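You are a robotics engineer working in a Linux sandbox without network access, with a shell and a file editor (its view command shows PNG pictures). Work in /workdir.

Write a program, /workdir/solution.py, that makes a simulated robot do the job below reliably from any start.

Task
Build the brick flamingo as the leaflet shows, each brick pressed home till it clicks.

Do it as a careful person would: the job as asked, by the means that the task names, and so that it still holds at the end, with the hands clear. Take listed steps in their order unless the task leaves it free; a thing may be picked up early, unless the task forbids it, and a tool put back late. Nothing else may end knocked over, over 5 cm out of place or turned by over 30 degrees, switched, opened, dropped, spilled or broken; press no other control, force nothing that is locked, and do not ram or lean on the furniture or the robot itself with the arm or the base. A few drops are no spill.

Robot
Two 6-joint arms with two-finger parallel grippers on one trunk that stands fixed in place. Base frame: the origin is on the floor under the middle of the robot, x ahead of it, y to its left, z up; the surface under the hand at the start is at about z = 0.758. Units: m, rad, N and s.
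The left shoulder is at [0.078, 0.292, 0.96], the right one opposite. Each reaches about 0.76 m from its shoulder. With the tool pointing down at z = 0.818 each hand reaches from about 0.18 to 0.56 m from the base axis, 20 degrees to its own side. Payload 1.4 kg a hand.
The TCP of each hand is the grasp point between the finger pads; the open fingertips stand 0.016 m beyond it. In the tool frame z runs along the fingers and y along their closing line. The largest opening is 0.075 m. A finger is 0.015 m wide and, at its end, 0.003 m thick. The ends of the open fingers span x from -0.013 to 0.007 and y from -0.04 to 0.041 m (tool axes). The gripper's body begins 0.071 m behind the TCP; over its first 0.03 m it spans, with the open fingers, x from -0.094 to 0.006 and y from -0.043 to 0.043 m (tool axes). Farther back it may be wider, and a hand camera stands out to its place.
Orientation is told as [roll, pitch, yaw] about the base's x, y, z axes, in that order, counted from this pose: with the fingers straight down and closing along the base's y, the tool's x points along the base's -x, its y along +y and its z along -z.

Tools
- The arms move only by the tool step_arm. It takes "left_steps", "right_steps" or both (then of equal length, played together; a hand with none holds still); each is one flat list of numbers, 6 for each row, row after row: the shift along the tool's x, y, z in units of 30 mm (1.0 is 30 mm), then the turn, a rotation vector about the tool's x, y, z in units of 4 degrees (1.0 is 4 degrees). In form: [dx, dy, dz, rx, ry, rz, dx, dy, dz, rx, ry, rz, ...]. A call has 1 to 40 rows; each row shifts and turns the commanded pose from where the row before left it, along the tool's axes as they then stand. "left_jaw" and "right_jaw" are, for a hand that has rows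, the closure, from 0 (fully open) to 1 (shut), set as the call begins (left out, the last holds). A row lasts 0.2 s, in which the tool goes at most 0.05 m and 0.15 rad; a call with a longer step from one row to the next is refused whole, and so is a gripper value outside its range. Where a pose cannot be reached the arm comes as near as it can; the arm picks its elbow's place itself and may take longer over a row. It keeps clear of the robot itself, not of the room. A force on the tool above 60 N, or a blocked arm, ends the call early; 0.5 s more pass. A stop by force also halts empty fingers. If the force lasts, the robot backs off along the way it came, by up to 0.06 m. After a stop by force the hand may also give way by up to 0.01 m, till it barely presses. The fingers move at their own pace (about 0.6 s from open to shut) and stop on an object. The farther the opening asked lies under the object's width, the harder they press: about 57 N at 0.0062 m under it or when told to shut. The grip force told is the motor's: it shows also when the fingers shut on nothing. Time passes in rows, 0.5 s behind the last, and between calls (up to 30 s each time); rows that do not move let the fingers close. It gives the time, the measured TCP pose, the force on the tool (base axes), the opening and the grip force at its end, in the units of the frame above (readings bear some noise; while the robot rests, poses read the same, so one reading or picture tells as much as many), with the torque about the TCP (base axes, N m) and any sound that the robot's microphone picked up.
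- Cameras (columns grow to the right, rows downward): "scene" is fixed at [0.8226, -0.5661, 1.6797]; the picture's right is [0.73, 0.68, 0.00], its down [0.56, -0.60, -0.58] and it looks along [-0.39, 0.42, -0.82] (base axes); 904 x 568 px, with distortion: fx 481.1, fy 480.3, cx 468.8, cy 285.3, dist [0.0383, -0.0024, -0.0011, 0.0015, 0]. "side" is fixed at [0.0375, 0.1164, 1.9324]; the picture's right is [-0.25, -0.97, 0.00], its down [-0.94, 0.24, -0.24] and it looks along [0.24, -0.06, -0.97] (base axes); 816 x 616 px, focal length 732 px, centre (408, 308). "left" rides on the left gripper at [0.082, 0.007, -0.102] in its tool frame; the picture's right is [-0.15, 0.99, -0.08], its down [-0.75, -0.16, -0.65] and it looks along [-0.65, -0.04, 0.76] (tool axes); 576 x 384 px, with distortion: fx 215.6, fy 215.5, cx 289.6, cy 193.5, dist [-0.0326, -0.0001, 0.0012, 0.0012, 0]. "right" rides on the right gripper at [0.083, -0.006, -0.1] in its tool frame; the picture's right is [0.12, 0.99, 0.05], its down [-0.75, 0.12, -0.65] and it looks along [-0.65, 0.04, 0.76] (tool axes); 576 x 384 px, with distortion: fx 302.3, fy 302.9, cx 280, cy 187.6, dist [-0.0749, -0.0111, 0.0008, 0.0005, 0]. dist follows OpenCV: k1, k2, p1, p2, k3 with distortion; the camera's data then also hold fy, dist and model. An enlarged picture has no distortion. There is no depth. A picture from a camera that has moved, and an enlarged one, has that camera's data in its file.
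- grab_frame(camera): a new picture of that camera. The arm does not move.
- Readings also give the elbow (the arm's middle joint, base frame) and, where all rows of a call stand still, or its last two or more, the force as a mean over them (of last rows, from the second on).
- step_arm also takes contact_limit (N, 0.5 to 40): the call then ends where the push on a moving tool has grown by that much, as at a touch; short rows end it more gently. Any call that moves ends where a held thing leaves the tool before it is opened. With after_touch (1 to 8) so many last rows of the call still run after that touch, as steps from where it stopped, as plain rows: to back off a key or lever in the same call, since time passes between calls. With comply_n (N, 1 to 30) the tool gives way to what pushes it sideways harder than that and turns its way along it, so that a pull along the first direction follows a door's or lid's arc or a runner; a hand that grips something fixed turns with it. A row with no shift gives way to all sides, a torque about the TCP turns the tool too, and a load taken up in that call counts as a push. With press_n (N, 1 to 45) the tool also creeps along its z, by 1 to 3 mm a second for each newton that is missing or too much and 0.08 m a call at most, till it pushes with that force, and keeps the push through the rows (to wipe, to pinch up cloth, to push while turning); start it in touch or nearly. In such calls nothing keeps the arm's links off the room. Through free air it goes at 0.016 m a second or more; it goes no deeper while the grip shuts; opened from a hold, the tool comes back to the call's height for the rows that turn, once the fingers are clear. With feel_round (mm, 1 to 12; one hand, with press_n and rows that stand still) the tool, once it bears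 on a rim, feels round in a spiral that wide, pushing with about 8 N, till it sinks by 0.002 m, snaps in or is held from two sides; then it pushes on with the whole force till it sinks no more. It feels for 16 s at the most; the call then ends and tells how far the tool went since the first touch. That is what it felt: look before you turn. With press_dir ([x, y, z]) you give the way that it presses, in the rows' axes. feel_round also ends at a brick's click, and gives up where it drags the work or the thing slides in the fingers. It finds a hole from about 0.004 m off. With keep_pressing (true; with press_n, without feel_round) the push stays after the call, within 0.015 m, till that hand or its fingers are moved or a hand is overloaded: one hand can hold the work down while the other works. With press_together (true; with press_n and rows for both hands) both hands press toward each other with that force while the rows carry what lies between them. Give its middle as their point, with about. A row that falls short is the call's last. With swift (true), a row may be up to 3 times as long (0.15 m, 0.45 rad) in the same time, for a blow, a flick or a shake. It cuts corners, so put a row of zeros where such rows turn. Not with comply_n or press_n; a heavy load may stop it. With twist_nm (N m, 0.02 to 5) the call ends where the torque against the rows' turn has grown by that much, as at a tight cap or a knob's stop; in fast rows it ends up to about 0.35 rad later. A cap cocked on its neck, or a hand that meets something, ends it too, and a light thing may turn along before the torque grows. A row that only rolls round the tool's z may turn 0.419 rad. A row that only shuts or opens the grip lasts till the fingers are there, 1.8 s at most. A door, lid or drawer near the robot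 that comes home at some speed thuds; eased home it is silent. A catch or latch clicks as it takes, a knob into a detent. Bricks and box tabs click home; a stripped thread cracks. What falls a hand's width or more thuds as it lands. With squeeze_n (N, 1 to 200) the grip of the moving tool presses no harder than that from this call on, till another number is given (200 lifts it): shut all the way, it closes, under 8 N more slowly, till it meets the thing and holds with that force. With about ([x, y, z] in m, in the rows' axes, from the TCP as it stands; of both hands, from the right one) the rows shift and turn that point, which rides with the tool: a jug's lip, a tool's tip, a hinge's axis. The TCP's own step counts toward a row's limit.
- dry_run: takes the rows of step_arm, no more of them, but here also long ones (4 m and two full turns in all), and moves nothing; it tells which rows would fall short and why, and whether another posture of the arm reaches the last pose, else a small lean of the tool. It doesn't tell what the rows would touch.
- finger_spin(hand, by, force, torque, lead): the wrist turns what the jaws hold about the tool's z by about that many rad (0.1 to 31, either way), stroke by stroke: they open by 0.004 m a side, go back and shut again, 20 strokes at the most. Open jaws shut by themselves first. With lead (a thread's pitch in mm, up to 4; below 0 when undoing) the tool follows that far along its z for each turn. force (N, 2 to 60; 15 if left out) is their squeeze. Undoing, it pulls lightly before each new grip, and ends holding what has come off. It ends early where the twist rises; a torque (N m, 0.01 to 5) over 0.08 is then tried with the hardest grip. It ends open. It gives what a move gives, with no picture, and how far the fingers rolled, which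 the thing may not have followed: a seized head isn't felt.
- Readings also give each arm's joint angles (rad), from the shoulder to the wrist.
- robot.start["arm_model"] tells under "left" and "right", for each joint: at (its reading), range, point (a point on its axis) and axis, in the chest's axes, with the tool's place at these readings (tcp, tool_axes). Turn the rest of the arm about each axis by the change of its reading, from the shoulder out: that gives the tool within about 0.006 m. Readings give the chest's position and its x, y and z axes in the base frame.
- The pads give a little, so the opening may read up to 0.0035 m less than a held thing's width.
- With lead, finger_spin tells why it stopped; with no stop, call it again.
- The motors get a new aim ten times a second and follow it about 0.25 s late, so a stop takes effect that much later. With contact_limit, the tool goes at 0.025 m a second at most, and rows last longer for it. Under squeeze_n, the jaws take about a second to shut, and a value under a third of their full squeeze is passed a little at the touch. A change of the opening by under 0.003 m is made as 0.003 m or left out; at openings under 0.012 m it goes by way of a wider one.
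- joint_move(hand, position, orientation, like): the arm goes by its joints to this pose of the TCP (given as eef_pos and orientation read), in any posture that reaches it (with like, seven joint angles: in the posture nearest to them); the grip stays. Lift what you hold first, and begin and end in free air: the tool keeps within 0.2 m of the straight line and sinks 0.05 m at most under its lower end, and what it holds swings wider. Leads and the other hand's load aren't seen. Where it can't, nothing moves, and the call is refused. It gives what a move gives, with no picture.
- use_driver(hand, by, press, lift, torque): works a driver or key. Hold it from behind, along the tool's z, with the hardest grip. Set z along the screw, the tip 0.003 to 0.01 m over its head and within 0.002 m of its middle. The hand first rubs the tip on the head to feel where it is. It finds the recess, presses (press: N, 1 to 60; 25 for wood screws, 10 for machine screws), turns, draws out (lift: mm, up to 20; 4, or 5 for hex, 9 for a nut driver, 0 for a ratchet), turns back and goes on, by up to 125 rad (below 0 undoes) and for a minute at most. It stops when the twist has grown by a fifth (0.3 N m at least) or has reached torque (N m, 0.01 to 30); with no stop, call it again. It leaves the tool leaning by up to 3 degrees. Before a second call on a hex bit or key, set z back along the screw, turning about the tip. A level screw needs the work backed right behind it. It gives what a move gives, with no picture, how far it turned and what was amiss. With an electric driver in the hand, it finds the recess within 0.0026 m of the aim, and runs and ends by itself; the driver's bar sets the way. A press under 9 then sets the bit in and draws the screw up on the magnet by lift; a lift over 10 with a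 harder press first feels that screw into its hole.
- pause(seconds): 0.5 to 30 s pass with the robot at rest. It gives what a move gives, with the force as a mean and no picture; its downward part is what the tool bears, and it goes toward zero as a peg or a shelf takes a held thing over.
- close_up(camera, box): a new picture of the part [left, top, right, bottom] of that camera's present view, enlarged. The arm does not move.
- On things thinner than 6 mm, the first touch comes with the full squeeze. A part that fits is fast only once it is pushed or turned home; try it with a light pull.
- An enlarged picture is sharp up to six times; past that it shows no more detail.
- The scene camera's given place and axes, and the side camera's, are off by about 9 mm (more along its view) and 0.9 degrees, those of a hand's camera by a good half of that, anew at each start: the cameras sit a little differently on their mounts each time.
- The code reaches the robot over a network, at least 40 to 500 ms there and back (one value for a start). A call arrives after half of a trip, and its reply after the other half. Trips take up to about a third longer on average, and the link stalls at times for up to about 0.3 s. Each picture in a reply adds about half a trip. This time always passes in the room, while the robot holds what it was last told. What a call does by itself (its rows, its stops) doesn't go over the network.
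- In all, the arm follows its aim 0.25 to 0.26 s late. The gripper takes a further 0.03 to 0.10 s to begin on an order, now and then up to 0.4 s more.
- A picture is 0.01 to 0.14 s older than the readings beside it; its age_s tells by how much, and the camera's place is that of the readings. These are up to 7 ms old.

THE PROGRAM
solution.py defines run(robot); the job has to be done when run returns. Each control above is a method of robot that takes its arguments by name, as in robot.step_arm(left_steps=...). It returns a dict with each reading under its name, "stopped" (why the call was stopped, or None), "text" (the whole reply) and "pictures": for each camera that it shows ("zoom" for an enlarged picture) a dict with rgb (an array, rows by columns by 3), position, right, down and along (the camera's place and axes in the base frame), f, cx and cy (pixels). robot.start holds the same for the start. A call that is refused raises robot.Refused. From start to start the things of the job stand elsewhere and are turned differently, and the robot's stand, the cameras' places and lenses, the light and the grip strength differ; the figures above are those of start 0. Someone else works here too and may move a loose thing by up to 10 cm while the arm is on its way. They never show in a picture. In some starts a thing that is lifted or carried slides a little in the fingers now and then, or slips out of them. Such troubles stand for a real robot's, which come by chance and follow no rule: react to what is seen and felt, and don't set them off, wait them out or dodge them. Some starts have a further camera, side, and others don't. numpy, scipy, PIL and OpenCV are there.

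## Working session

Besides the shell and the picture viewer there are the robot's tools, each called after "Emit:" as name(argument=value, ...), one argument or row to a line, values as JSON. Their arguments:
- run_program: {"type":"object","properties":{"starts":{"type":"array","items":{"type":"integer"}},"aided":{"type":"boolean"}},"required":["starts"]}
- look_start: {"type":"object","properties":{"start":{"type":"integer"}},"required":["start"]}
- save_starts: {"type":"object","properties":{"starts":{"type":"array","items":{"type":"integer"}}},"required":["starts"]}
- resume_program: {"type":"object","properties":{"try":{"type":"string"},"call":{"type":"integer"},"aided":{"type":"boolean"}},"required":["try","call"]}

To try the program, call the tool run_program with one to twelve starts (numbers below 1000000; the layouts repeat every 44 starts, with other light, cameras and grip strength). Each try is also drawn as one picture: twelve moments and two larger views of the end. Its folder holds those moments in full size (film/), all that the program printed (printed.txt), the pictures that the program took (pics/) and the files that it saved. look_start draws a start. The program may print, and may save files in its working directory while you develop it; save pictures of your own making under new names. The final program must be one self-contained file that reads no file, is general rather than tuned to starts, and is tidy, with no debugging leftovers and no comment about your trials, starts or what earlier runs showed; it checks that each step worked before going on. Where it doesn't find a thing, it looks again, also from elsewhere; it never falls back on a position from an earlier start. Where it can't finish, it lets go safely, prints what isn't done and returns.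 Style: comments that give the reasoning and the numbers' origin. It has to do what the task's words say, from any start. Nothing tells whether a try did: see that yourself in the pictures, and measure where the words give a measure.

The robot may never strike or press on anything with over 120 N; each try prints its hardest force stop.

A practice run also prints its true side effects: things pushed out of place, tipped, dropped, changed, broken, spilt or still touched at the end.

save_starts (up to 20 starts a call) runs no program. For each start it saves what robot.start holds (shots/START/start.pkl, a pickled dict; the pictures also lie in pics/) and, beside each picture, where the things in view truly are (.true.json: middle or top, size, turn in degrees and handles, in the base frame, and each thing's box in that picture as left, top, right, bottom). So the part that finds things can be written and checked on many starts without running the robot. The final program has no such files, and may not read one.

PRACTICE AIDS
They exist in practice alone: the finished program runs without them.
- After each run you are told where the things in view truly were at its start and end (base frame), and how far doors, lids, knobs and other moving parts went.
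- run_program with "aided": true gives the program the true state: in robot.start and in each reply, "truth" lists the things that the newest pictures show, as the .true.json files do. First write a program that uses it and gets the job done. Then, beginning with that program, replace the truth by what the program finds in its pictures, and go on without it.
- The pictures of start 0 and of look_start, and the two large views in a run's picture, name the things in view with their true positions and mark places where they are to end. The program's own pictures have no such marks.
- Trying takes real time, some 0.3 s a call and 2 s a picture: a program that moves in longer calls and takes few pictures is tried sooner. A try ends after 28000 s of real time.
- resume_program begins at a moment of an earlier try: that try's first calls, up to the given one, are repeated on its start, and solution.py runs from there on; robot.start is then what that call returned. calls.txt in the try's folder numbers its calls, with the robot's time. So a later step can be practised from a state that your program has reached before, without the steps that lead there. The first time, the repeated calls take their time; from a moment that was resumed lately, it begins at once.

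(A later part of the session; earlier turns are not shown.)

```bash
cd /workdir && cat src/k_build.py
```

```text
from j_join import *


# ----------------------------------------------------------------------------
# Picking up, putting down and pressing on
# ----------------------------------------------------------------------------

PATIENCE = 20             # so many rounds of work may pass before the next brick is on
# The steps whose bricks carry no other.
TOPS = [step for step, (shape, _) in enumerate(FLAMINGO) if shape in (GREEN_PLATE, WHITE_SLOPE, RED_SLOPE, PINK_PLATE)]


class Builder(Lookout):
    def __init__(self, robot):
        super().__init__(robot)
        self.route = self.taken_at = None       # of the brick in hand

    def reach_for(self, arm, brick, grip, gap):
        """Bring the open hand to a loose brick. Someone may have moved that
        meanwhile, so it is looked at from above and again from close by."""
        bench, shape, planned = self.bench, brick.shape, brick.pose
        bench.tried.append(planned @ grip)
        self.go_near(arm, arm.above(planned @ grip, approach_height(planned @ grip)), gap)
        place, radius = planned[:3, 3], shape.reach + 25 * MM
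        self.take_in(arm.look(ball(place, radius), 1.0), place, radius + 40 * MM, brick)
        if brick not in bench.loose:
            self.last_seen = place
            raise Interrupted(f"the {shape.name} is no longer there")
        goal = brick.pose @ grip
        if off_by(shape, inv(planned) @ brick.pose) > 12 * MM or arm.ease(goal) < -0.02:
            raise Interrupted(f"the {shape.name} has moved")
        arm.glide(arm.above(goal, LIFT), shift(z=3 * MM) @ goal)
        # Seen between the fingertips, the brick is placed free of the arm's errors.
        picture = arm.look(around(shape, brick.pose, 7 * MM), 1.0)
        fit = locate_brick(picture, shape, brick.pose, 6 * MM)
        seen = arm.camera @ fit.pose
        trace("   down", fit.score, (seen - brick.pose)[:3, 3] / MM, (arm.pose - seen @ grip)[:3, 3] / MM)  # DEV
        if fit.score < 0.4:
            raise Interrupted(f"the {shape.name} is not between the fingers")
        brick.pose = frame(brick.pose[:3, :3], seen[:3, 3])
        arm.settle(brick.pose @ grip, 1.2 * MM)
        trace("   settled", (arm.pose - brick.pose @ grip)[:3, 3] / MM)  # DEV

    def pick(self, route):
        bench, arm, brick, grip, shape = self.bench, route.arm, route.brick, route.grip, route.brick.shape
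        width, span = Grips(shape, [route.square, grip]).width
        trace("pick", arm.hand, shape.name, brick.pose[:3, 3] / MM, "lean", Grips(shape, [grip]).lean / DEG, "twist", Grips(shape, [grip]).skew[0] / DEG, "pad", Grips(shape, [grip]).pad[0] / MM, arm.kin.inverse(brick.pose @ grip))  # DEV
        self.reach_for(arm, brick, grip, span + 2 * FINGER_ROOM)
        if (arm.pose - brick.pose @ grip)[2, 3] > shape.height / 4 + 1.5 * MM:
            raise Interrupted(f"something keeps the fingers from the {shape.name}")
        # The fingers shut gently at first: a tray whose rim they squeezed along with the brick
        # would swing round. Where they meet one, they try again higher up.
        for higher in np.arange(0, max(shape.height - 8 * MM, MM), 2 * MM):
            arm.send([arm.read] * 5, 10 * MM, gap=0, squeeze_n=2)
            trace("   gently", arm.gap / MM)  # DEV
            if arm.gap < span + 4 * MM:
                arm.grip(0)
                break
            trace("   too wide", arm.gap / MM, (arm.pose - brick.pose @ grip)[:3, 3] / MM)  # DEV
            arm.grip(span + 2 * FINGER_ROOM)
            arm.settle(shift(z=higher + 2 * MM) @ brick.pose @ grip, 0.8 * MM)
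        if not width - 4 * MM < arm.gap < span + 3 * MM:
            raise Interrupted(f"the fingers did not shut on the sides of the {shape.name}")
        bench.loose.remove(brick)
        self.route, self.taken_at = route, arm.pose
        arm.held, brick.pose = brick, inv(shift(z=higher) @ route.square)
        arm.glide(arm.above(arm.pose, 45 * MM))

    @staticmethod
    def check_hold(arm):
        """Measure how the brick sits in the fingers, where it may have slid or
        turned; tells whether it was seen."""
        brick = arm.held
        if arm.gap < 8 * MM:
            raise Interrupted(f"the {brick.shape.name} slipped out")
        picture = arm.look(around(brick.shape, arm.pose @ brick.pose, 13 * MM), 1.0)
        slips = [shift(*PAD + 7 * MM * depth * EZ) @ turn([0, 10 * DEG * pitch, 0]) @ shift(*-PAD)
                 @ brick.pose @ spin(EZ, 12 * DEG * twist)
                 for pitch, depth, twist in sorted(lattice(range(-4, 5), [0, 1], range(-4, 5)), key=norm)
                 if not twist or abs(pitch) + depth < 2]
        fit = best_fit((locate_brick(picture, brick.shape, arm.pose @ slip, 10 * MM) for slip in slips), 0.62)
        trace("   hold", fit.score, mmdeg(inv(brick.pose) @ arm.mount @ fit.pose), arm.gap / MM)  # DEV
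        keep("hold", n=arm.robot.n, shape=brick.shape.name, pose=fit.pose, mount=arm.mount, gap=arm.gap)  # DEV
        if fit.score > 0.42:
            brick.pose = arm.mount @ fit.pose
        return fit.score > 0.42

    def put_down(self, arm, spot):
        brick = arm.held
        trace("put", arm.hand, brick.shape.name, spot[:3, 3] / MM, yaw_of(spot) / DEG)  # DEV
        self.bench.tried.append(spot @ inv(brick.pose))
        self.go_near(arm, arm.above(spot @ inv(brick.pose), 45 * MM))
        if not self.check_hold(arm) or arm.ease(spot @ inv(brick.pose)) < -0.02:
            raise Interrupted(f"the {brick.shape.name} has turned in the fingers")
        # The arm is soft enough to stop harmlessly on a tray's floor, 5 mm higher.
        self.land(arm, spot @ inv(brick.pose))
        trace("   landed", mmdeg(inv(spot) @ arm.pose @ brick.pose))  # DEV
        if (arm.pose @ brick.pose - spot)[2, 3] > 10 * MM:
            paint(self.bench.clutter, apply(spot, brick.shape.sole), 1)
            raise Interrupted("something lies where the brick was to be put down")
        self.bench.tried.pop()
        self.leave(arm)

    def put_back(self, arm):
        trace("put back")  # DEV
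        self.bench.tried.append(self.taken_at)
        self.go_near(arm, arm.above(self.taken_at, 45 * MM))
        self.land(arm, self.taken_at)
        self.leave(arm)

    @staticmethod
    def land(arm, goal):
        """Go down to goal and rest lightly on what is there."""
        commands = arm.leading(arm.kin.inverse(straight_way(arm.pose, goal)))
        arm.send(commands + [commands[-1] + TOUCH * arm.bearing(goal, apply(goal, PAD))], 10 * MM)

    @staticmethod
    def draw(arm, move):
        """Move along the table, resting lightly on what is under the fingertips."""
        way = straight_way(arm.pose, shift(*move) @ arm.pose)
        arm.send([command + TOUCH * arm.bearing(T, apply(T, PAD))
                  for command, T in zip(arm.leading(arm.kin.inverse(way)), way)], 8 * MM)
        arm.send([arm.read], 10 * MM)

    def rake(self, brick, arm, hook, move):
        trace("rake", arm.hand, brick.shape.name, brick.pose[:3, 3] / MM, move / MM, arm.kin.inverse(brick.pose @ hook))  # DEV
        self.reach_for(arm, brick, shift(z=HOVER) @ hook, RAKE_GAP)
        self.land(arm, brick.pose @ hook)
        trace("   hooked", (arm.pose - brick.pose @ hook)[:3, 3] / MM)  # DEV
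        self.draw(arm, move)
        self.bench.tried.append(arm.pose)
        brick.pose = shift(*move) @ brick.pose
        self.last_seen = brick.pose[:3, 3]
        self.leave_brick(arm, brick.shape, inv(hook), 0)
        self.inspect(self.last_seen, brick)

    def let_go(self, arm, room, rise):
        """Open the jaws by room and lift the hand off; rise() tells how far the work has
        come along. What clings to a finger is set down and let go once more, and
        rocking the hand frees a fingertip that is jammed between studs."""
        low, gap, tip = arm.pose, arm.gap + room, shift(z=16 * MM)
        for strokes in (0, 0, 10, 10, 20):
            arm.grip(gap)
            rocking = [shift(z=0.7 * MM * (k % 10)) @ low @ tip @ spin(EY, (-1) ** k * 12 * DEG) @ inv(tip)
                       for k in range(strokes)]
            arm.glide(*rocking, arm.above(low, LIFT), step=8 * MM)
            if rise() < LIFT / 3:
                return
            trace("   CLINGS")  # DEV
            arm.glide(low, step=8 * MM)
            arm.grip(gap - room - 6 * MM)
            self.land(arm, low)
        raise GiveUp("a brick sticks to the fingers")

    def leave_brick(self, arm, shape, held, room):
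        """Let go of a loose brick that lies at held in the tool's frame."""
        place = arm.pose @ held

        def rise():
            picture = arm.look(around(shape, arm.pose @ held, 20 * MM), 1.0)
            guesses = [place] + [arm.pose @ shift(y=side * room / 2) @ held for side in (-1, 1)]
            fit = best_fit((locate_brick(picture, shape, guess, 12 * MM) for guess in guesses), 0.65)
            trace("   left brick", fit.score, mmdeg(inv(place) @ arm.camera @ fit.pose))  # DEV
            return (arm.camera @ fit.pose - place)[2, 3] if fit.score > 0.5 else 0

        self.let_go(arm, room, rise)

    def leave(self, arm):
        brick = arm.held
        arm.send([arm.read], 10 * MM)            # opened under a load, the hand would lunge
        self.bench.loose.append(Brick(brick.shape, resting(arm.pose @ brick.pose)))
        arm.held = None
        self.leave_brick(arm, brick.shape, brick.pose, 2 * FINGER_ROOM)

    def attach(self, arm, slot):
        bench, shape, step = self.bench, arm.held.shape, len(self.bench.built)
        trace("attach", arm.hand, shape.name, arm.kin.inverse(bench.plate @ slot @ inv(arm.held.pose)), "lean", Grips(shape, [inv(arm.held.pose)]).lean[0] / DEG)  # DEV
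        bench.tried.append(bench.plate @ slot @ inv(arm.held.pose))
        joining = Joining(bench, arm, slot)
        self.travel(arm, joining.tool_for(1, LIFT))
        if not self.check_hold(arm):
            raise Interrupted(f"the {shape.name} is not seen in the fingers")
        try:
            rest = joining.run()
        except self.mishaps as why:
            if not joining.caught and arm.clicks == joining.clicks:
                raise
            trace("   let go, caught:", why)  # DEV
            rest = joining.unloaded()            # carried off, the brick would take the model along
        arm.send([rest], 10 * MM)
        arm.held, self.last_seen = None, arm.pose[:3, 3]
        if joining.home:
            bench.built = FLAMINGO[:step + 1]
        # Among the plate's studs there is little room to open.
        self.let_go(arm, 5 * MM if shape is GREEN_PLATE else 2 * FINGER_ROOM, lambda: self.model_rise(arm))
        if not joining.home:
            self.press_home(arm, step, joining.clicks)
        bench.built, bench.tried, self.last_seen = FLAMINGO[:step + 1], [], None

    def model_rise(self, arm):
        bench = self.bench
        fit = recognise_build(arm.look(apply(bench.plate, BASE.corners)), bench.table, bench.built, bench.plate)
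        trace("   left", fit and mmdeg(inv(bench.plate) @ arm.camera @ fit.pose))  # DEV
        return (arm.camera @ fit.pose - bench.plate)[2, 3] if fit else 0

    def seating(self, arm, step):
        """How high this step's brick sits over its place, now that the hand has left it."""
        bench, (shape, slot) = self.bench, FLAMINGO[step]
        picture = arm.look(ball((bench.plate @ slot)[:3, 3], 48 * MM), 1.0)
        rough = best_fit((locate_level(picture, FLAMINGO[:step + 1] + bench.built[step + 1:], bench.plate, radius)
                          for radius in (6 * MM, 13 * MM)), 0.7).pose
        fits = {height: Fit(picture, FLAMINGO[:step] + [(shape, slot @ shift(z=height))] + bench.built[step + 1:], rough)
                for height in np.arange(0, 4.5, 0.7) * MM}
        scores = {height: fit.outline.score(fit.pose, fit.outline.part == step) for height, fit in fits.items()}
        height = max(fits, key=lambda height: scores[height] + fits[height].score)
        trace("   seating", height / MM, list(scores.values()), fits[height].score)  # DEV
        if min(scores[height], fits[height].score) < 0.4:
            raise Interrupted(f"the {shape.name} has not stayed on its studs")
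        bench.plate = upright(picture.camera @ fits[height].pose @ slot) @ inv(slot)
        return height

    def push_studs(self, arms, step, force, aside=0):
        """Press on a brick of the model with the fingertips."""
        bench, (shape, slot) = self.bench, FLAMINGO[step]
        along = np.clip(apply(inv(slot), push_point(step, aside))[0], *shape.studs.centres[[0, -1], 0])
        touches, relief = stud_touches(shape, along), bench.relief(parts=bench.built[:step] + bench.built[step + 1:])
        costs = np.array([fitting_cost(arm, touches, step, bench, relief)[0] - (arm is self.active) for arm in arms])
        if not np.isfinite(costs.min()):
            raise Interrupted(f"the top of the {shape.name} is out of reach")
        which, index = cheapest(costs)
        arm, touch, place = arms[which], touches.frames[index], bench.plate @ slot
        self.travel(arm, arm.above(place @ touch, 20 * MM), STUD_GAP)
        # A brick that sits askew is found by itself; one that the tower hides, by the tower.
        picture = arm.look(ball(place[:3, 3], 48 * MM), 1.0)
        groups = [(shape, np.eye(4))], [(part, inv(slot) @ T) for part, T in bench.built]
        fit = best_fit((locate_level(picture, parts, place, radius) for radius in (5 * MM, 12 * MM) for parts in groups), 0.65)
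        trace("   top seen", fit.score, len(set(fit.outline.part)), mmdeg(inv(place) @ picture.camera @ fit.pose))  # DEV
        if fit.score > 0.5:
            place = upright(picture.camera @ fit.pose)
        goal = place @ touch
        arm.glide(goal)
        arm.settle(goal, 1.5 * MM)
        trace("   top settled", step, arm.hand, costs.min(), touches.lean[index] / DEG, mmdeg(inv(goal) @ arm.pose))  # DEV
        clicks = arm.clicks  # DEV
        landed = arm.sent + arm.kin.inverse(shift(z=-3 * MM) @ arm.pose) - arm.joints
        arm.push(landed, force, apply(place, along * EX))
        trace("   top press", force, arm.clicks - clicks, mmdeg(inv(goal) @ arm.pose))  # DEV
        arm.glide(arm.above(arm.pose, 20 * MM), step=8 * MM)

    def press_home(self, arm, step, clicks):
        """For a brick that had to be let go before it was seen and heard to go home."""
        for force, aside in PUSHES[1:]:
            if self.seating(arm, step) < STUD_HEIGHT / 2 and arm.clicks > clicks:
                return
            self.push_studs([arm], step, force, aside)
        if self.seating(arm, step) > MM:
            raise Interrupted(f"the {FLAMINGO[step][0].name} would not go home")

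    def deliver(self, arm):
        """Take the held brick to the model, or to a spot from which it can go on."""
        bench, brick, route = self.bench, arm.held, self.route
        if not self.check_hold(arm):
            return self.put_back(arm)
        fitting, stopping = route.fitting(arm, Grips(brick.shape, [inv(brick.pose)]))[:, 0], np.zeros(0)
        if fitting.min() > REGRIP + 2:
            stopping = route.stopping(arm, Grips(brick.shape, like_turns(brick.shape) @ inv(brick.pose)))
        trace("deliver", fitting, stopping.min(initial=np.inf))  # DEV
        if stopping.min(initial=np.inf) + 1 < fitting.min():
            spot, way = cheapest(stopping)
            return self.put_down(arm, route.spots[spot] @ like_turns(brick.shape)[way])
        if not np.isfinite(fitting.min()):
            return self.put_back(arm)
        planned = bench.plate
        if not self.check_build(arm):
            self.find_build()
        if off_by(BASE, inv(planned) @ bench.plate) > 15 * MM:
            raise Interrupted("the model has moved")
        return self.attach(arm, FLAMINGO[len(bench.built)][1] @ brick.shape.turns[fitting.argmin()])

    def slide_plate(self, move):
        """Draw the plate along the table; tells whether a hand can do that."""
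        bench, grips, relief = self.bench, plate_grips(), self.bench.relief(parts=self.bench.built[1:])
        costs = np.array([sum(taking_cost(arm, grips, shift(*share * move) @ bench.plate, relief, bench) for share in (0, 1))
                          for arm in self.arms])
        if not np.isfinite(costs.min()):
            return False
        which, index = cheapest(costs)
        arm, grip, gap = self.arms[which], grips.frames[index], grips.width[index] + 3 * MM
        trace("slide", move / MM, arm.hand, costs.min(), grips.pad[index] / MM, grips.lean[index] / DEG)  # DEV
        bench.tried.append(bench.plate @ grip)
        self.travel(arm, arm.above(bench.plate @ grip, LIFT), gap)
        arm.glide(shift(z=9 * MM) @ bench.plate @ grip)
        fit = locate(arm.look(apply(bench.plate, BASE.corners)), bench.built, bench.plate, 7 * MM)
        trace("   over plate", fit.score, mmdeg(inv(bench.plate) @ arm.camera @ fit.pose))  # DEV
        if fit.score > 0.5:
            goal = upright(arm.camera @ fit.pose) @ grip
            arm.settle(shift(z=8 * MM) @ goal, 1.2 * MM)
            self.land(arm, goal)
            trace("   on plate", mmdeg(inv(goal) @ arm.pose))  # DEV
            # Shut any farther, fingertips that have landed on top of the studs would wedge between two.
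            arm.grip(grips.width[index] - 4 * MM)
            trace("   pinched", arm.gap / MM, mmdeg(inv(goal) @ arm.pose))  # DEV
            self.draw(arm, move)
            bench.plate = shift(*move) @ bench.plate
        self.let_go(arm, gap - arm.gap, lambda: self.model_rise(arm))
        if not self.check_build(arm):
            self.find_build()
        trace("   slid to", bench.plate[:3, 3] / MM, yaw_of(bench.plate) / DEG)  # DEV
        self.choose_facing()
        return True

    def choose_facing(self):
        """The bare plate looks the same turned round, so the flamingo may face either way."""
        bench, options = self.bench, []
        for bench.plate in bench.plate @ BASE.turns[:2 if len(bench.built) == 1 else 1]:
            reliefs = ((step, bench.relief(bench.loose, parts=FLAMINGO[:step])) for step in range(1, len(FLAMINGO)))
            costs = [min(fitting_cost(arm, GRIPS[FLAMINGO[step][0]], step, bench, relief).min() for arm in self.arms)
                     for step, relief in reliefs]
            trace("facing", np.array(costs))  # DEV
            options.append((np.minimum(costs, 50).sum(), bench.plate))
        bench.plate = min(options, key=lambda option: option[0])[1]

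    def make_room(self, urgency=1):
        """Bring the plate within easy reach, and move bricks that are in its way
        or that the model would wall in. Tells whether anything was done."""
        move, clearings = best_slide(self.bench, self.arms, urgency)
        for route in clearings if move.any() else walled_in(self.bench, self.arms):
            if np.isfinite(route.plan()):
                trace("clearing")  # DEV
                self.pick(route)
                self.deliver(route.arm)
                return True
        return move.any() and self.slide_plate(move)

    def fetch(self):
        """Pick up a brick for the next step of the leaflet and deliver it."""
        bench = self.bench
        shape = FLAMINGO[len(bench.built)][0]
        self.search([shape], self.last_seen)
        self.last_seen, options = None, []
        for brick in sorted((brick for brick in bench.loose if brick.shape is shape),
                            key=lambda brick: norm((brick.pose - bench.plate)[:3, 3])):
            route = Route(bench, self.arms, brick)
            options.append((route.plan(), route))
            if options[-1][0] < REGRIP + 1:
                break
        if not options:
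            raise GiveUp(f"no {shape.name} was found")
        cost, route = min(options, key=lambda option: option[0])
        trace("plan", [option[0] for option in options])  # DEV
        raking = best_rake(bench, self.arms, route.brick)
        if raking:
            self.rake(route.brick, *raking)
        elif np.isfinite(cost):
            self.pick(route)
            self.deliver(route.arm)
        elif not any(self.make_room(urgency) for urgency in (2, 5, 20, 100)):
            raise GiveUp(f"the {shape.name} cannot be brought to its place")

    def recover(self):
        """After something went wrong, get the hand clear."""
        arm = self.active
        if arm is None:
            return
        if arm.held and arm.gap < 8 * MM:
            arm.held, self.last_seen = None, arm.pose[:3, 3]
        if not arm.held:
            arm.send([arm.read] * 2, 10 * MM, gap=arm.gap + 5 * MM)
        arm.glide(arm.above(arm.pose, LIFT))

    @contextlib.contextmanager
    def attempt(self):
        try:
            yield
        except self.mishaps as why:
            trace("INTERRUPTED", why)  # DEV
            with contextlib.suppress(*self.mishaps):
                self.recover()

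    def add_brick(self):
        """Work till one more brick is on the model."""
        bench, step = self.bench, len(self.bench.built)
        for count in range(PATIENCE):
            checkpoint(self)  # DEV
            with self.attempt():
                if not self.surveyed:
                    self.survey()
                    self.choose_facing()
                elif self.active and self.active.held:
                    self.route.renew()
                    self.deliver(self.active)
                elif count > PATIENCE / 2 or not self.make_room():
                    self.fetch()
            if len(bench.built) > step:
                trace("BUILT", step)  # DEV
                return
        raise GiveUp("too many attempts failed")

    @property
    def fast_joints(self):
        return sum(arm.clicks - arm.pops for arm in self.arms)

    def firm_up(self):
        """Pressing one brick on can spring another's joint. The tops are then pressed
        once more, and all bricks under them with them. Tells whether all are fast."""
        # Two joints that spring at once make one sound, so after a pop the count alone won't do.
        due, sure = len(FLAMINGO) - 1, not any(arm.pops for arm in self.arms)
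        # Two bricks share the top plate's load, so the later rounds press over each of them in turn.
        for force, aside in (26, 0), (38, -8), (38, 8), (42, 0):
            checkpoint(self)  # DEV
            trace("firm up", sure, self.fast_joints, due)  # DEV
            if sure and self.fast_joints >= due:
                break
            due, sure = max(due, self.fast_joints), True
            with self.attempt():
                self.check_build(self.nearer_arm(self.bench.plate[:3, 3]))
            for step in TOPS[::-1]:
                with self.attempt():
                    self.push_studs(self.arms, step, force, aside)
            self.withdraw()
        return self.fast_joints >= due

    def withdraw(self):
        """Leave nothing in the fingers and nothing touched."""
        arm = self.active
        with contextlib.suppress(*self.mishaps):
            if arm and arm.held:
                self.put_back(arm)
        for _ in range(3):
            with self.attempt():
                if self.active:
                    self.park(self.active)

    def build(self):
        try:
            while len(self.bench.built) < len(FLAMINGO):
                self.add_brick()
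        except GiveUp as why:
            left = ", ".join(shape.name for shape, _ in FLAMINGO[len(self.bench.built):])
            print(f"Not finished, as {why}. Still to go on: {left}.")
            return
        finally:
            self.withdraw()
        if not self.firm_up():
            print("All bricks are on, but a joint may be loose: not every one was heard to click home.")


def run(robot):
    Builder(robot).build()
```

```bash
cd /workdir && cat src/g_bench.py src/i_look.py
```

```text
from f_calib import *


# ----------------------------------------------------------------------------
# What stands on the table, and the room that a hand needs
# ----------------------------------------------------------------------------

CELL = 1.25 * MM                # of the maps of the work area
MAP_SIZE = np.round((WORK_AREA[1] - WORK_AREA[0]) / CELL).astype(int)
CLUTTER_HEIGHT = 15 * MM        # tray rims, pencils and the like
# Room taken by the gripper's rack and motor (tool axes), from its data sheet and pictures.
GRIPPER_BODY = Convex(lattice([-0.11, 0.014], [-0.075, 0.075], [-0.3, -0.04]))


def cells_of(points):
    return np.rint((points[..., :2] - WORK_AREA[0]) / CELL).astype(np.int32)


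def read_map(chart, points):
    cells = np.clip(cells_of(points), 0, MAP_SIZE - 1)
    return chart[cells[..., 1], cells[..., 0]]


def blank_map(value=0, kind=np.uint8):
    return np.full(MAP_SIZE[::-1], value, kind)


def paint(chart, corners, value, margin=0.0):
    hull = cv2.convexHull(cells_of(corners))
    cv2.fillConvexPoly(chart, hull, value)
    if margin:
        cv2.polylines(chart, [hull], True, value, int(2 * margin / CELL))
    return chart


def tidied(mask, cracks, specks):
    """The mask without the cracks, and then the specks, under so many cells wide."""
    closed = cv2.morphologyEx(mask, cv2.MORPH_CLOSE, np.ones((cracks, cracks)))
    return cv2.morphologyEx(closed, cv2.MORPH_OPEN, np.ones((specks, specks)))


def without_dabs(mask, size):
    """Marks under this size are paint on the table, or shadows."""
    _, labels, boxes, _ = cv2.connectedComponentsWithStats(mask)
    return mask * (boxes[:, 2:4].max(1) * CELL >= size)[labels]


def tint_edges(rgb, width):
    """Wood grain and shadows change the brightness; things change the hue, too."""
    tint = 1.15 * np.log(rgb + 10) - np.log(rgb.mean(2, keepdims=True) + 10)
    return np.uint8(cv2.morphologyEx(tint, cv2.MORPH_GRADIENT, np.ones((width, width))).max(2) > 0.085)


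def places_of(rows, columns, height):
    """The points of the room over a block of a map's cells."""
    y, x = np.mgrid[rows, columns] * CELL
    return np.float32(np.dstack([x, y, 0 * x]) + np.r_[WORK_AREA[0], height])


def distance_map(taken):
    return cv2.distanceTransform(np.uint8(taken == 0), cv2.DIST_L2, 5) * CELL


def clearance(relief, poses, points):
    """For each pose, how high the lowest of the points stays over what lies under it."""
    placed = apply(poses, points)
    return (placed[..., 2] - read_map(relief, placed)).min(-1)


def hidden(relief, eyes, target):
    """For each eye, whether something higher than a brick stands between it and the target."""
    sight = np.linspace(target, eyes, 40)
    behind = np.maximum(sight[..., 2], target[2] + 35 * MM) < read_map(relief, sight)
    return (behind | (near_trunk(sight) > 0.4)).any(0)


def clear_part(arm, picture):
    """A mask of the pixels at which a hand's camera sees past the hand."""
    pixels = lattice(*[np.arange(2, n, 4) for n in picture.size[::-1]])[:, ::-1]
    ahead = apply(arm.mount, picture.rays(pixels))
    clear = picture.inside(pixels, 4)
    for solid in (Jaws(arm.gap), GRIPPER_BODY):
        clear &= ~solid.hides(ahead, arm.mount[:3, 3])
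    return cv2.resize(cv2.erode(np.uint8(clear).reshape(len(range(2, picture.size[1], 4)), -1), np.ones((5, 5))),
                      tuple(picture.size))


def find_leaflet(views, table):
    """The leaflet as a staircase of boxes. It is an A3 sheet that leans back on
    a stand, and it is where the pictures are paler inside such a rim than outside."""
    half, height, slope = 0.21, 0.297, 65 * DEG

    def rim(inset):
        points = np.vstack([lattice([inset, height - inset], np.linspace(-0.18, 0.18, 8), [0]),
                            lattice(np.linspace(0.03, 0.26, 6), [inset - half, half - inset], [0])])
        return np.float32(apply(spin(EY, -slope), points))

    def contrast(stands):
        total = 0
        for picture, clear in views:
            pale = np.log(10 + cv2.morphologyEx(picture.smooth(0.8).min(2), cv2.MORPH_CLOSE, np.ones((5, 5))))
            inner, outer = (picture.project(apply(np.float32(inv(picture.camera) @ stands), rim(inset)))
                            for inset in (12 * MM, -12 * MM))
            total += (np.clip(sample(pale, inner) - sample(pale, outer), -0.25, 0.25)
                      * sample(clear, inner) * sample(clear, outer)).sum(1)
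        return total

    stands = np.array([shift(*place) for place in lattice(np.arange(0.44, 0.8, 0.01), np.arange(-0.3, 0.3, 0.012), [table])])
    rows = [stands @ spin(EZ, yaw * DEG) for yaw in range(-30, 31, 3)]
    scores = np.array([contrast(row) for row in rows])
    stand = np.vstack(rows)[scores.argmax()]
    trace("leaflet", stand[:2, 3] / MM, yaw_of(stand) / DEG, scores.max(), scores[:, np.linalg.norm(stands[:, :3, 3] - stand[:3, 3], axis=1) > 0.05].max())  # DEV
    return [apply(stand, lattice([(top - 0.02) / np.tan(slope), 0.25], [-half - 0.01, half + 0.01], [top]))
            for top in np.arange(0.02, 0.29, 0.02)]


class Brick:
    def __init__(self, shape, pose):
        self.shape, self.pose = shape, pose


class Bench:
    """What is known about the table."""

    def __init__(self):
        self.table = 0.758                     # the robot's data give it to a centimetre
        self.plate = None
        self.built = FLAMINGO[:1]
        self.loose = []
        self.tried = []                        # tool poses that have not got the present step done
        self.clutter, self.seen_closely = blank_map(), blank_map()
        self.eyes, self.seen_from = [], blank_map()     # the camera place behind each mapped cell
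        self.top = blank_map(1)                # where there surely is table underneath
        # Till the table is surveyed, the hands stay high and near the robot.
        self.fixed = [lattice([0, 1], [-1, 1], [self.table + 0.09]), lattice([0.58, 1], [-1, 1], [self.table + 0.35])]

    def things(self, without=(), parts=None, plate=None):
        """(shape, frame) of the loose bricks and the model; other parts or another plate show what is to come."""
        plate = self.plate if plate is None else plate
        things = [(brick.shape, brick.pose) for brick in self.loose if brick not in without]
        if plate is not None:
            things += [(shape, plate @ slot) for shape, slot in (self.built if parts is None else parts)]
        return things

    def relief(self, without=(), margin=0.0, parts=None, plate=None):
        """A map of the heights of everything known."""
        solids = self.fixed + [solid for shape, T in self.things(without, parts, plate) for solid in shape.solids(T)]
        chart = blank_map(self.table, np.float32)
        for corners in sorted(solids, key=lambda corners: corners[:, 2].max()):
            paint(chart, corners, float(corners[:, 2].max()), margin)
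        return chart

    def chart(self, views):
        """Map the leaflet and the low clutter from wide pictures, each with its clear part."""
        places = places_of(*map(slice, MAP_SIZE[::-1]), self.table + 6 * MM)
        nearest = blank_map(9, np.float32)
        colours = np.zeros(places.shape, np.float32)  # DEV
        for picture, clear in views:
            ahead = apply(np.float32(inv(picture.camera)), places)
            pixels, distance = picture.project(ahead), np.linalg.norm(ahead, axis=2)
            better = (distance < nearest) & (sample(clear, pixels) > 0)
            edges = tint_edges(sample(picture.smooth(0.8), pixels), 5)
            nearest[better], self.clutter[better], self.seen_from[better] = distance[better], edges[better], len(self.eyes)
            colours[better] = sample(picture.smooth(0.8), pixels)[better] + 10  # DEV
            self.eyes.append(picture.camera[:3, 3])
        self.fixed = find_leaflet(views, self.table)
        keep("chart", colours=np.uint8(np.clip(colours - 10, 0, 255)))  # DEV

    def chart_round(self, brick, picture, clear):
        """Map more finely, from a close picture, what the fingers would meet beside a brick."""
        corners = cells_of(brick.pose[:3, 3] + np.outer([-1, 1], brick.shape.reach + 32 * MM))
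        block = tuple(slice(*ends) for ends in np.clip(corners, 0, MAP_SIZE).T[::-1])
        pixels = picture.project(apply(inv(picture.camera), places_of(*block, self.table + 9 * MM)))

        def hidden_by(things, margin):
            mask = np.zeros_like(clear)
            for shape, T in things:
                outline = picture.project(np.vstack(shape.solids(inv(picture.camera) @ T))).clip(-9999, 9999)
                cv2.fillConvexPoly(mask, cv2.convexHull(np.int32(outline)), 1)
            return cv2.dilate(sample(mask, pixels), np.ones((2 * round(margin / CELL) + 1,) * 2))

        own, others = hidden_by([(brick.shape, brick.pose)], 2.5 * MM), hidden_by(self.things([brick]), 8 * MM)
        seen = sample(clear, pixels) & ~others
        found = without_dabs(tidied(tint_edges(sample(picture.smooth(1.5), pixels), 3) & seen & ~own, 7, 2), 28 * MM)
        self.clutter[block] = np.where(seen, found, self.clutter[block])
        self.seen_closely[block] |= seen

    def take_stock(self):
        """Bricks and plate will move, so they come off the clutter map. The
        table is convex, so it lies under everything between them."""
        things, covered = self.things(), blank_map()
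        for shape, T in things:
            eye, corners = self.eyes[read_map(self.seen_from, T[:3, 3])], np.vstack(shape.solids(T))
            shadow = eye + (corners - eye) * (self.table + 6 * MM - eye[2]) / (corners[:, 2:] - eye[2])
            paint(covered, shadow, 1, 9 * MM)
        self.clutter = np.where(self.seen_closely, self.clutter, without_dabs(tidied(self.clutter & ~covered, 5, 7), 18 * MM))
        self.top = paint(blank_map(), np.vstack([apply(T, shape.sole) for shape, T in things]), 1)

    def free_room(self, relief):
        """A map of the distance to the nearest thing or the table's known end."""
        return distance_map((relief > self.table + MM) | (self.clutter > 0)
                            | (distance_map(self.top) > 10 * MM))
from h_plan import *


# ----------------------------------------------------------------------------
# Moving about and looking for things
# ----------------------------------------------------------------------------

class GiveUp(Exception):
    """The job cannot be finished."""


def overlap(shape, T, other, U):
    """Whether two bricks would stand in each other."""
    return any((np.abs(apply(inv(A) @ B, 0.6 * b.sole + b.middle) - a.middle) < np.r_[a.half, 14 * MM]).all(1).any()
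               for a, A, b, B in ((shape, T, other, U), (other, U, shape, T)))


def resting(T):
    """A tilt under a few degrees is the picture's error rather than the brick's."""
    return upright(T) if tilt_of(T) < 5 * DEG else T


class Lookout:
    def __init__(self, robot):
        self.arms = [Arm(robot, hand) for hand in ("left", "right")]
        self.cameras = [FixedCamera(robot, name) for name in ("scene", "side") if name in robot.start["pictures"]]
        self.mishaps = Interrupted, robot.Refused
        self.bench, self.surveyed = Bench(), False
        self.active = None                   # one arm works while the other stands aside
        self.last_seen = None                # where the next brick went missing

    def park(self, arm):
        self.go_near(arm, arm.kin.forward(HOME + [0.7 * arm.side, 0, 0, 0, 0, 0] + arm.offsets))
        arm.anchor()
        self.active = None

    def travel(self, arm, goal, gap=None):
        if self.active not in (None, arm):
            self.park(self.active)
        self.active = arm
        if arm.adrift:
            arm.anchor()
        arm.follow(best_path(self.bench, arm, goal, gap or arm.gap), gap=gap)

    def go_near(self, arm, goal, gap=None):
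        """To look, or to stand aside, it does no harm to fall a little short."""
        try:
            self.travel(arm, goal, gap)
        except Interrupted as why:
            trace("   fell short", why)  # DEV
            if norm((arm.pose - goal)[:3, 3]) > 0.1:
                arm.glide(arm.above(arm.pose, 2 * LIFT))
                self.travel(arm, goal, gap)

    def nearer_arm(self, place):
        return min(self.arms, key=lambda arm: norm(place - arm.kin.base) - 0.05 * (arm is self.active))

    def survey(self):
        """Calibrate the arms, and find the plate, the bricks and what is in the way."""
        bench = self.bench
        for arm in self.arms:
            self.park(arm)
            for swing in (0.3, 0, 0.7):
                if arm.find_fingers():
                    break
                arm.follow([HOME + [swing * arm.side, 0, 0, 0, 0, 0]], gap=WIDEST)    # another background
        self.find_build()
        bench.table = bench.plate[2, 3]
        self.calibrate_arms()
        views = []
        for arm in self.arms[::-1]:
            for swing, pitch in ((-0.8, 0), (-0.8, 0.45), (0, 0.45), (0, 0), (0.8, 0), (0.8, 0.45)):
                self.go_near(arm, arm.kin.forward(np.array([swing * arm.side, 0, 0.1, -0.15 - pitch, 0, 0]) + arm.offsets))
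                picture = arm.look(ball(arm.pose[:3, 3], 1))
                views.append((picture, clear_part(arm, picture)))
        bench.chart(views)
        self.search([shape for shape, _ in FLAMINGO[1:]])
        bench.take_stock()
        self.surveyed = True

    def calibrate_arms(self):
        bench, views = self.bench, []
        for arm in self.arms:
            poses = viewpoints(bench, arm, bench.plate[:3, 3], 0.36)
            for batch in np.array_split(unlike(arm, poses[:60], 12), 2):
                if sum(view[0] is arm for view in views) < 5:
                    for pose in sorted(batch, key=lambda pose: arm.kin.inverse(pose)[5]):
                        self.go_near(arm, pose)
                        fit = self.sight_build(arm, 1.5)
                        if fit:
                            views.append((arm, arm.read, fit.pose))
        if any(sum(view[0] is arm for view in views) < 3 for arm in self.arms):
            raise Interrupted("the base plate was not seen well enough to calibrate the arms")
        bench.plate = calibrate(views)
        bench.table = bench.plate[2, 3]

    def sight_build(self, arm, margin):
        """The fit of the model in a picture from where the hand is, or None.
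        Only a plate that is seen whole is sure not to be off by a stud."""
        bench, guess = self.bench, self.bench.plate
        screens = [(arm.held.shape, inv(arm.mount) @ arm.held.pose)] if arm.held else []
        for _ in range(2):
            picture = arm.look(apply(guess, BASE.corners), margin)
            fit = recognise_build(picture, bench.table, bench.built, bench.plate, screens)
            if fit and picture.inside(picture.project(apply(fit.pose, BASE.corners)), -5).all():
                return fit
            guess, margin = (picture.camera @ fit.pose, 1.5) if fit else (guess, 2.3)
        return None

    def check_build(self, arm, tries=3):
        """Look where the model stands now; tells whether it was seen."""
        bench = self.bench
        for pose in unlike(arm, viewpoints(bench, arm, bench.plate[:3, 3], 0.3)[:25], tries):
            self.go_near(arm, pose)
            fit = self.sight_build(arm, 1.25)
            if fit:
                bench.plate = upright(arm.camera @ fit.pose)
                return True
        return False

    def find_build(self):
        """Look for the plate all over the middle of the table."""
        bench = self.bench
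        last = shift(0.46, 0, bench.table) if bench.plate is None else bench.plate
        for step in sorted(lattice([-0.12, 0, 0.12], [-0.36, -0.18, 0, 0.18, 0.36], [0]), key=norm):
            bench.plate = shift(*step) @ last
            holder = [arm for arm in self.arms if arm.held]
            if self.check_build(holder[0] if holder else self.nearer_arm(bench.plate[:3, 3]), 1):
                return
        raise GiveUp("the base plate was not found")

    def take_in(self, picture, place, radius, expected=None):
        """Note the bricks that a hand's picture shows round a place. An expected brick
        that isn't there is forgotten. Gives the places of new ones that may be cut off."""
        bench, seen, cut_off = self.bench, [], []
        area, furniture = place[:2] + [[-radius], [radius]], bench.relief(without=bench.loose, parts=[])
        for s in recognise(picture, place[2], area):
            if s.pose[2, 3] < read_map(furniture, s.pose[:3, 3]) - 15 * MM:      # one of the leaflet's drawings
                continue
            # At the picture's border, the end of a long brick would pass for a short one.
            if picture.inside(picture.project(around(s.shape, s.fit.pose, 11 * MM))).all() \
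                    and np.abs(s.pose[:2, 3] - place[:2]).max() < radius - s.shape.reach - 5 * MM:
                seen.append((s.evidence, Brick(s.shape, resting(s.pose))))
            elif not self.occupied(s) and np.abs(s.pose[:2, 3] - place[:2]).max() < 0.6 * radius:
                cut_off.append(s.pose[:3, 3])
        if expected:
            bench.loose.remove(expected)
            alike = [brick.pose for _, brick in seen if brick.shape is expected.shape
                     and norm((brick.pose - expected.pose)[:3, 3]) < 25 * MM]
            guess = alike[0] if alike else picture.camera @ locate_brick(picture, expected.shape, expected.pose, 14 * MM).pose
            again = Sighting(picture, expected.shape, nearest_turn(expected.shape, guess, expected.pose))
            trace("   again", expected.shape.name, again.score, again.shape is expected.shape, (again.pose - expected.pose)[:3, 3] / MM, tilt_of(again.pose) / DEG, [(b.shape.name, e) for e, b in seen], again.evidence)  # DEV
            if again.shape in (expected.shape, None) and again.score > 0.42:
                # From behind, a slope looks like a narrow brick; a tie goes to the earlier view.
                expected.pose = resting(again.pose)
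                seen.append((1.3 * again.evidence, expected))
        for _, brick in sorted(seen, key=lambda option: -option[0]):
            wanted = any(shape is brick.shape for shape, _ in FLAMINGO[len(bench.built):])
            if wanted and not self.occupied(brick):
                bench.loose.append(brick)
                if brick is not expected: trace("   new", brick.shape.name, brick.pose[:3, 3] / MM, yaw_of(brick.pose) / DEG, tilt_of(brick.pose) / DEG)  # DEV
        return cut_off

    def occupied(self, brick):
        return any(overlap(brick.shape, brick.pose, *other) for other in self.bench.things(parts=self.bench.built[1:]))

    def study(self, arm, place, expected=None):
        picture, known = arm.look(ball(place, 0.09), 1.0), list(self.bench.loose)
        cut_off = self.take_in(picture, place, 0.13, expected)
        for brick in self.bench.loose:
            if brick is expected or brick not in known:
                self.bench.chart_round(brick, picture, clear_part(arm, picture))
        return cut_off

    def inspect(self, place, expected=None, choice=0):
        """Take a close look at a place; another choice gives another viewpoint."""
        arm = self.nearer_arm(place)
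        poses = unlike(arm, viewpoints(self.bench, arm, place, 0.3)[:20], choice + 1)
        if len(poses):
            self.go_near(arm, poses[-1], WIDEST)
            for aside in self.study(arm, place, expected):
                self.study(arm, aside)

    def glimpses(self):
        """(shape, place) of what the fixed cameras show, roughly."""
        if self.active:
            self.park(self.active)
        for camera in self.cameras:
            found = []
            for middle in lattice([0.3, 0.5, 0.7], np.linspace(-0.57, 0.57, 5), [self.bench.table]):
                corners = middle + lattice([-0.125, 0.125], [-0.17, 0.17], [0.01])
                picture = camera.look(corners)
                found += [(s.shape, on_level(picture, picture.project(s.fit.pose[:3, 3]), self.bench.table))
                          for s in recognise(picture, self.bench.table, corners[[0, -1], :2])]
            yield from sorted(found, key=lambda glimpse: glimpse[1][1])

    def search(self, shapes, near=None):
        """Look till these bricks are known: first where one was last, then where
        the fixed cameras show some, then all over the table."""
        bench = self.bench

        def missing():
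            known = [brick.shape for brick in bench.loose]
            return {shape for shape in shapes if known.count(shape) < shapes.count(shape)}

        def places():
            if near is not None:
                for step in sorted(lattice(*[[-0.09, 0, 0.09]] * 2, [0]), key=norm):
                    yield np.r_[near[:2], bench.table] + step, None, 0
                    if not step.any() and norm((near - bench.plate[:3, 3])[:2]) < 0.1:      # it may lie on the model
                        for shape, slot in bench.built[:1:-1]:
                            yield apply(bench.plate @ slot, shape.studs.top * EZ), None, 0
            for choice in (0, 1):
                for shape, place in self.glimpses():
                    if shape.colour in {shape.colour for shape in missing()} and not any(
                            brick.shape is shape and norm(brick.pose[:3, 3] - place) < 0.04 for brick in bench.loose):
                        yield place, None, choice
                for brick in list(bench.loose):          # one may have been taken for another
                    if brick in bench.loose and any(brick.shape.colour == shape.colour or brick.shape.build == shape.build
                                                    for shape in missing()):
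                        yield brick.pose[:3, 3], brick, 1 + choice
                for y in np.arange(-0.7, 0.71, 0.14) + 0.07 * choice:
                    for x in np.arange(0.22, 0.8, 0.11) + 0.05 * choice:
                        yield np.array([x, y, bench.table]), None, 0

        where = places()
        while missing():
            look = next(where, None)
            if look is None:
                break
            with contextlib.suppress(*self.mishaps):     # the other places may still be seen
                self.inspect(*look)
        trace("search done, missing", [shape.name for shape in missing()])  # DEV
```

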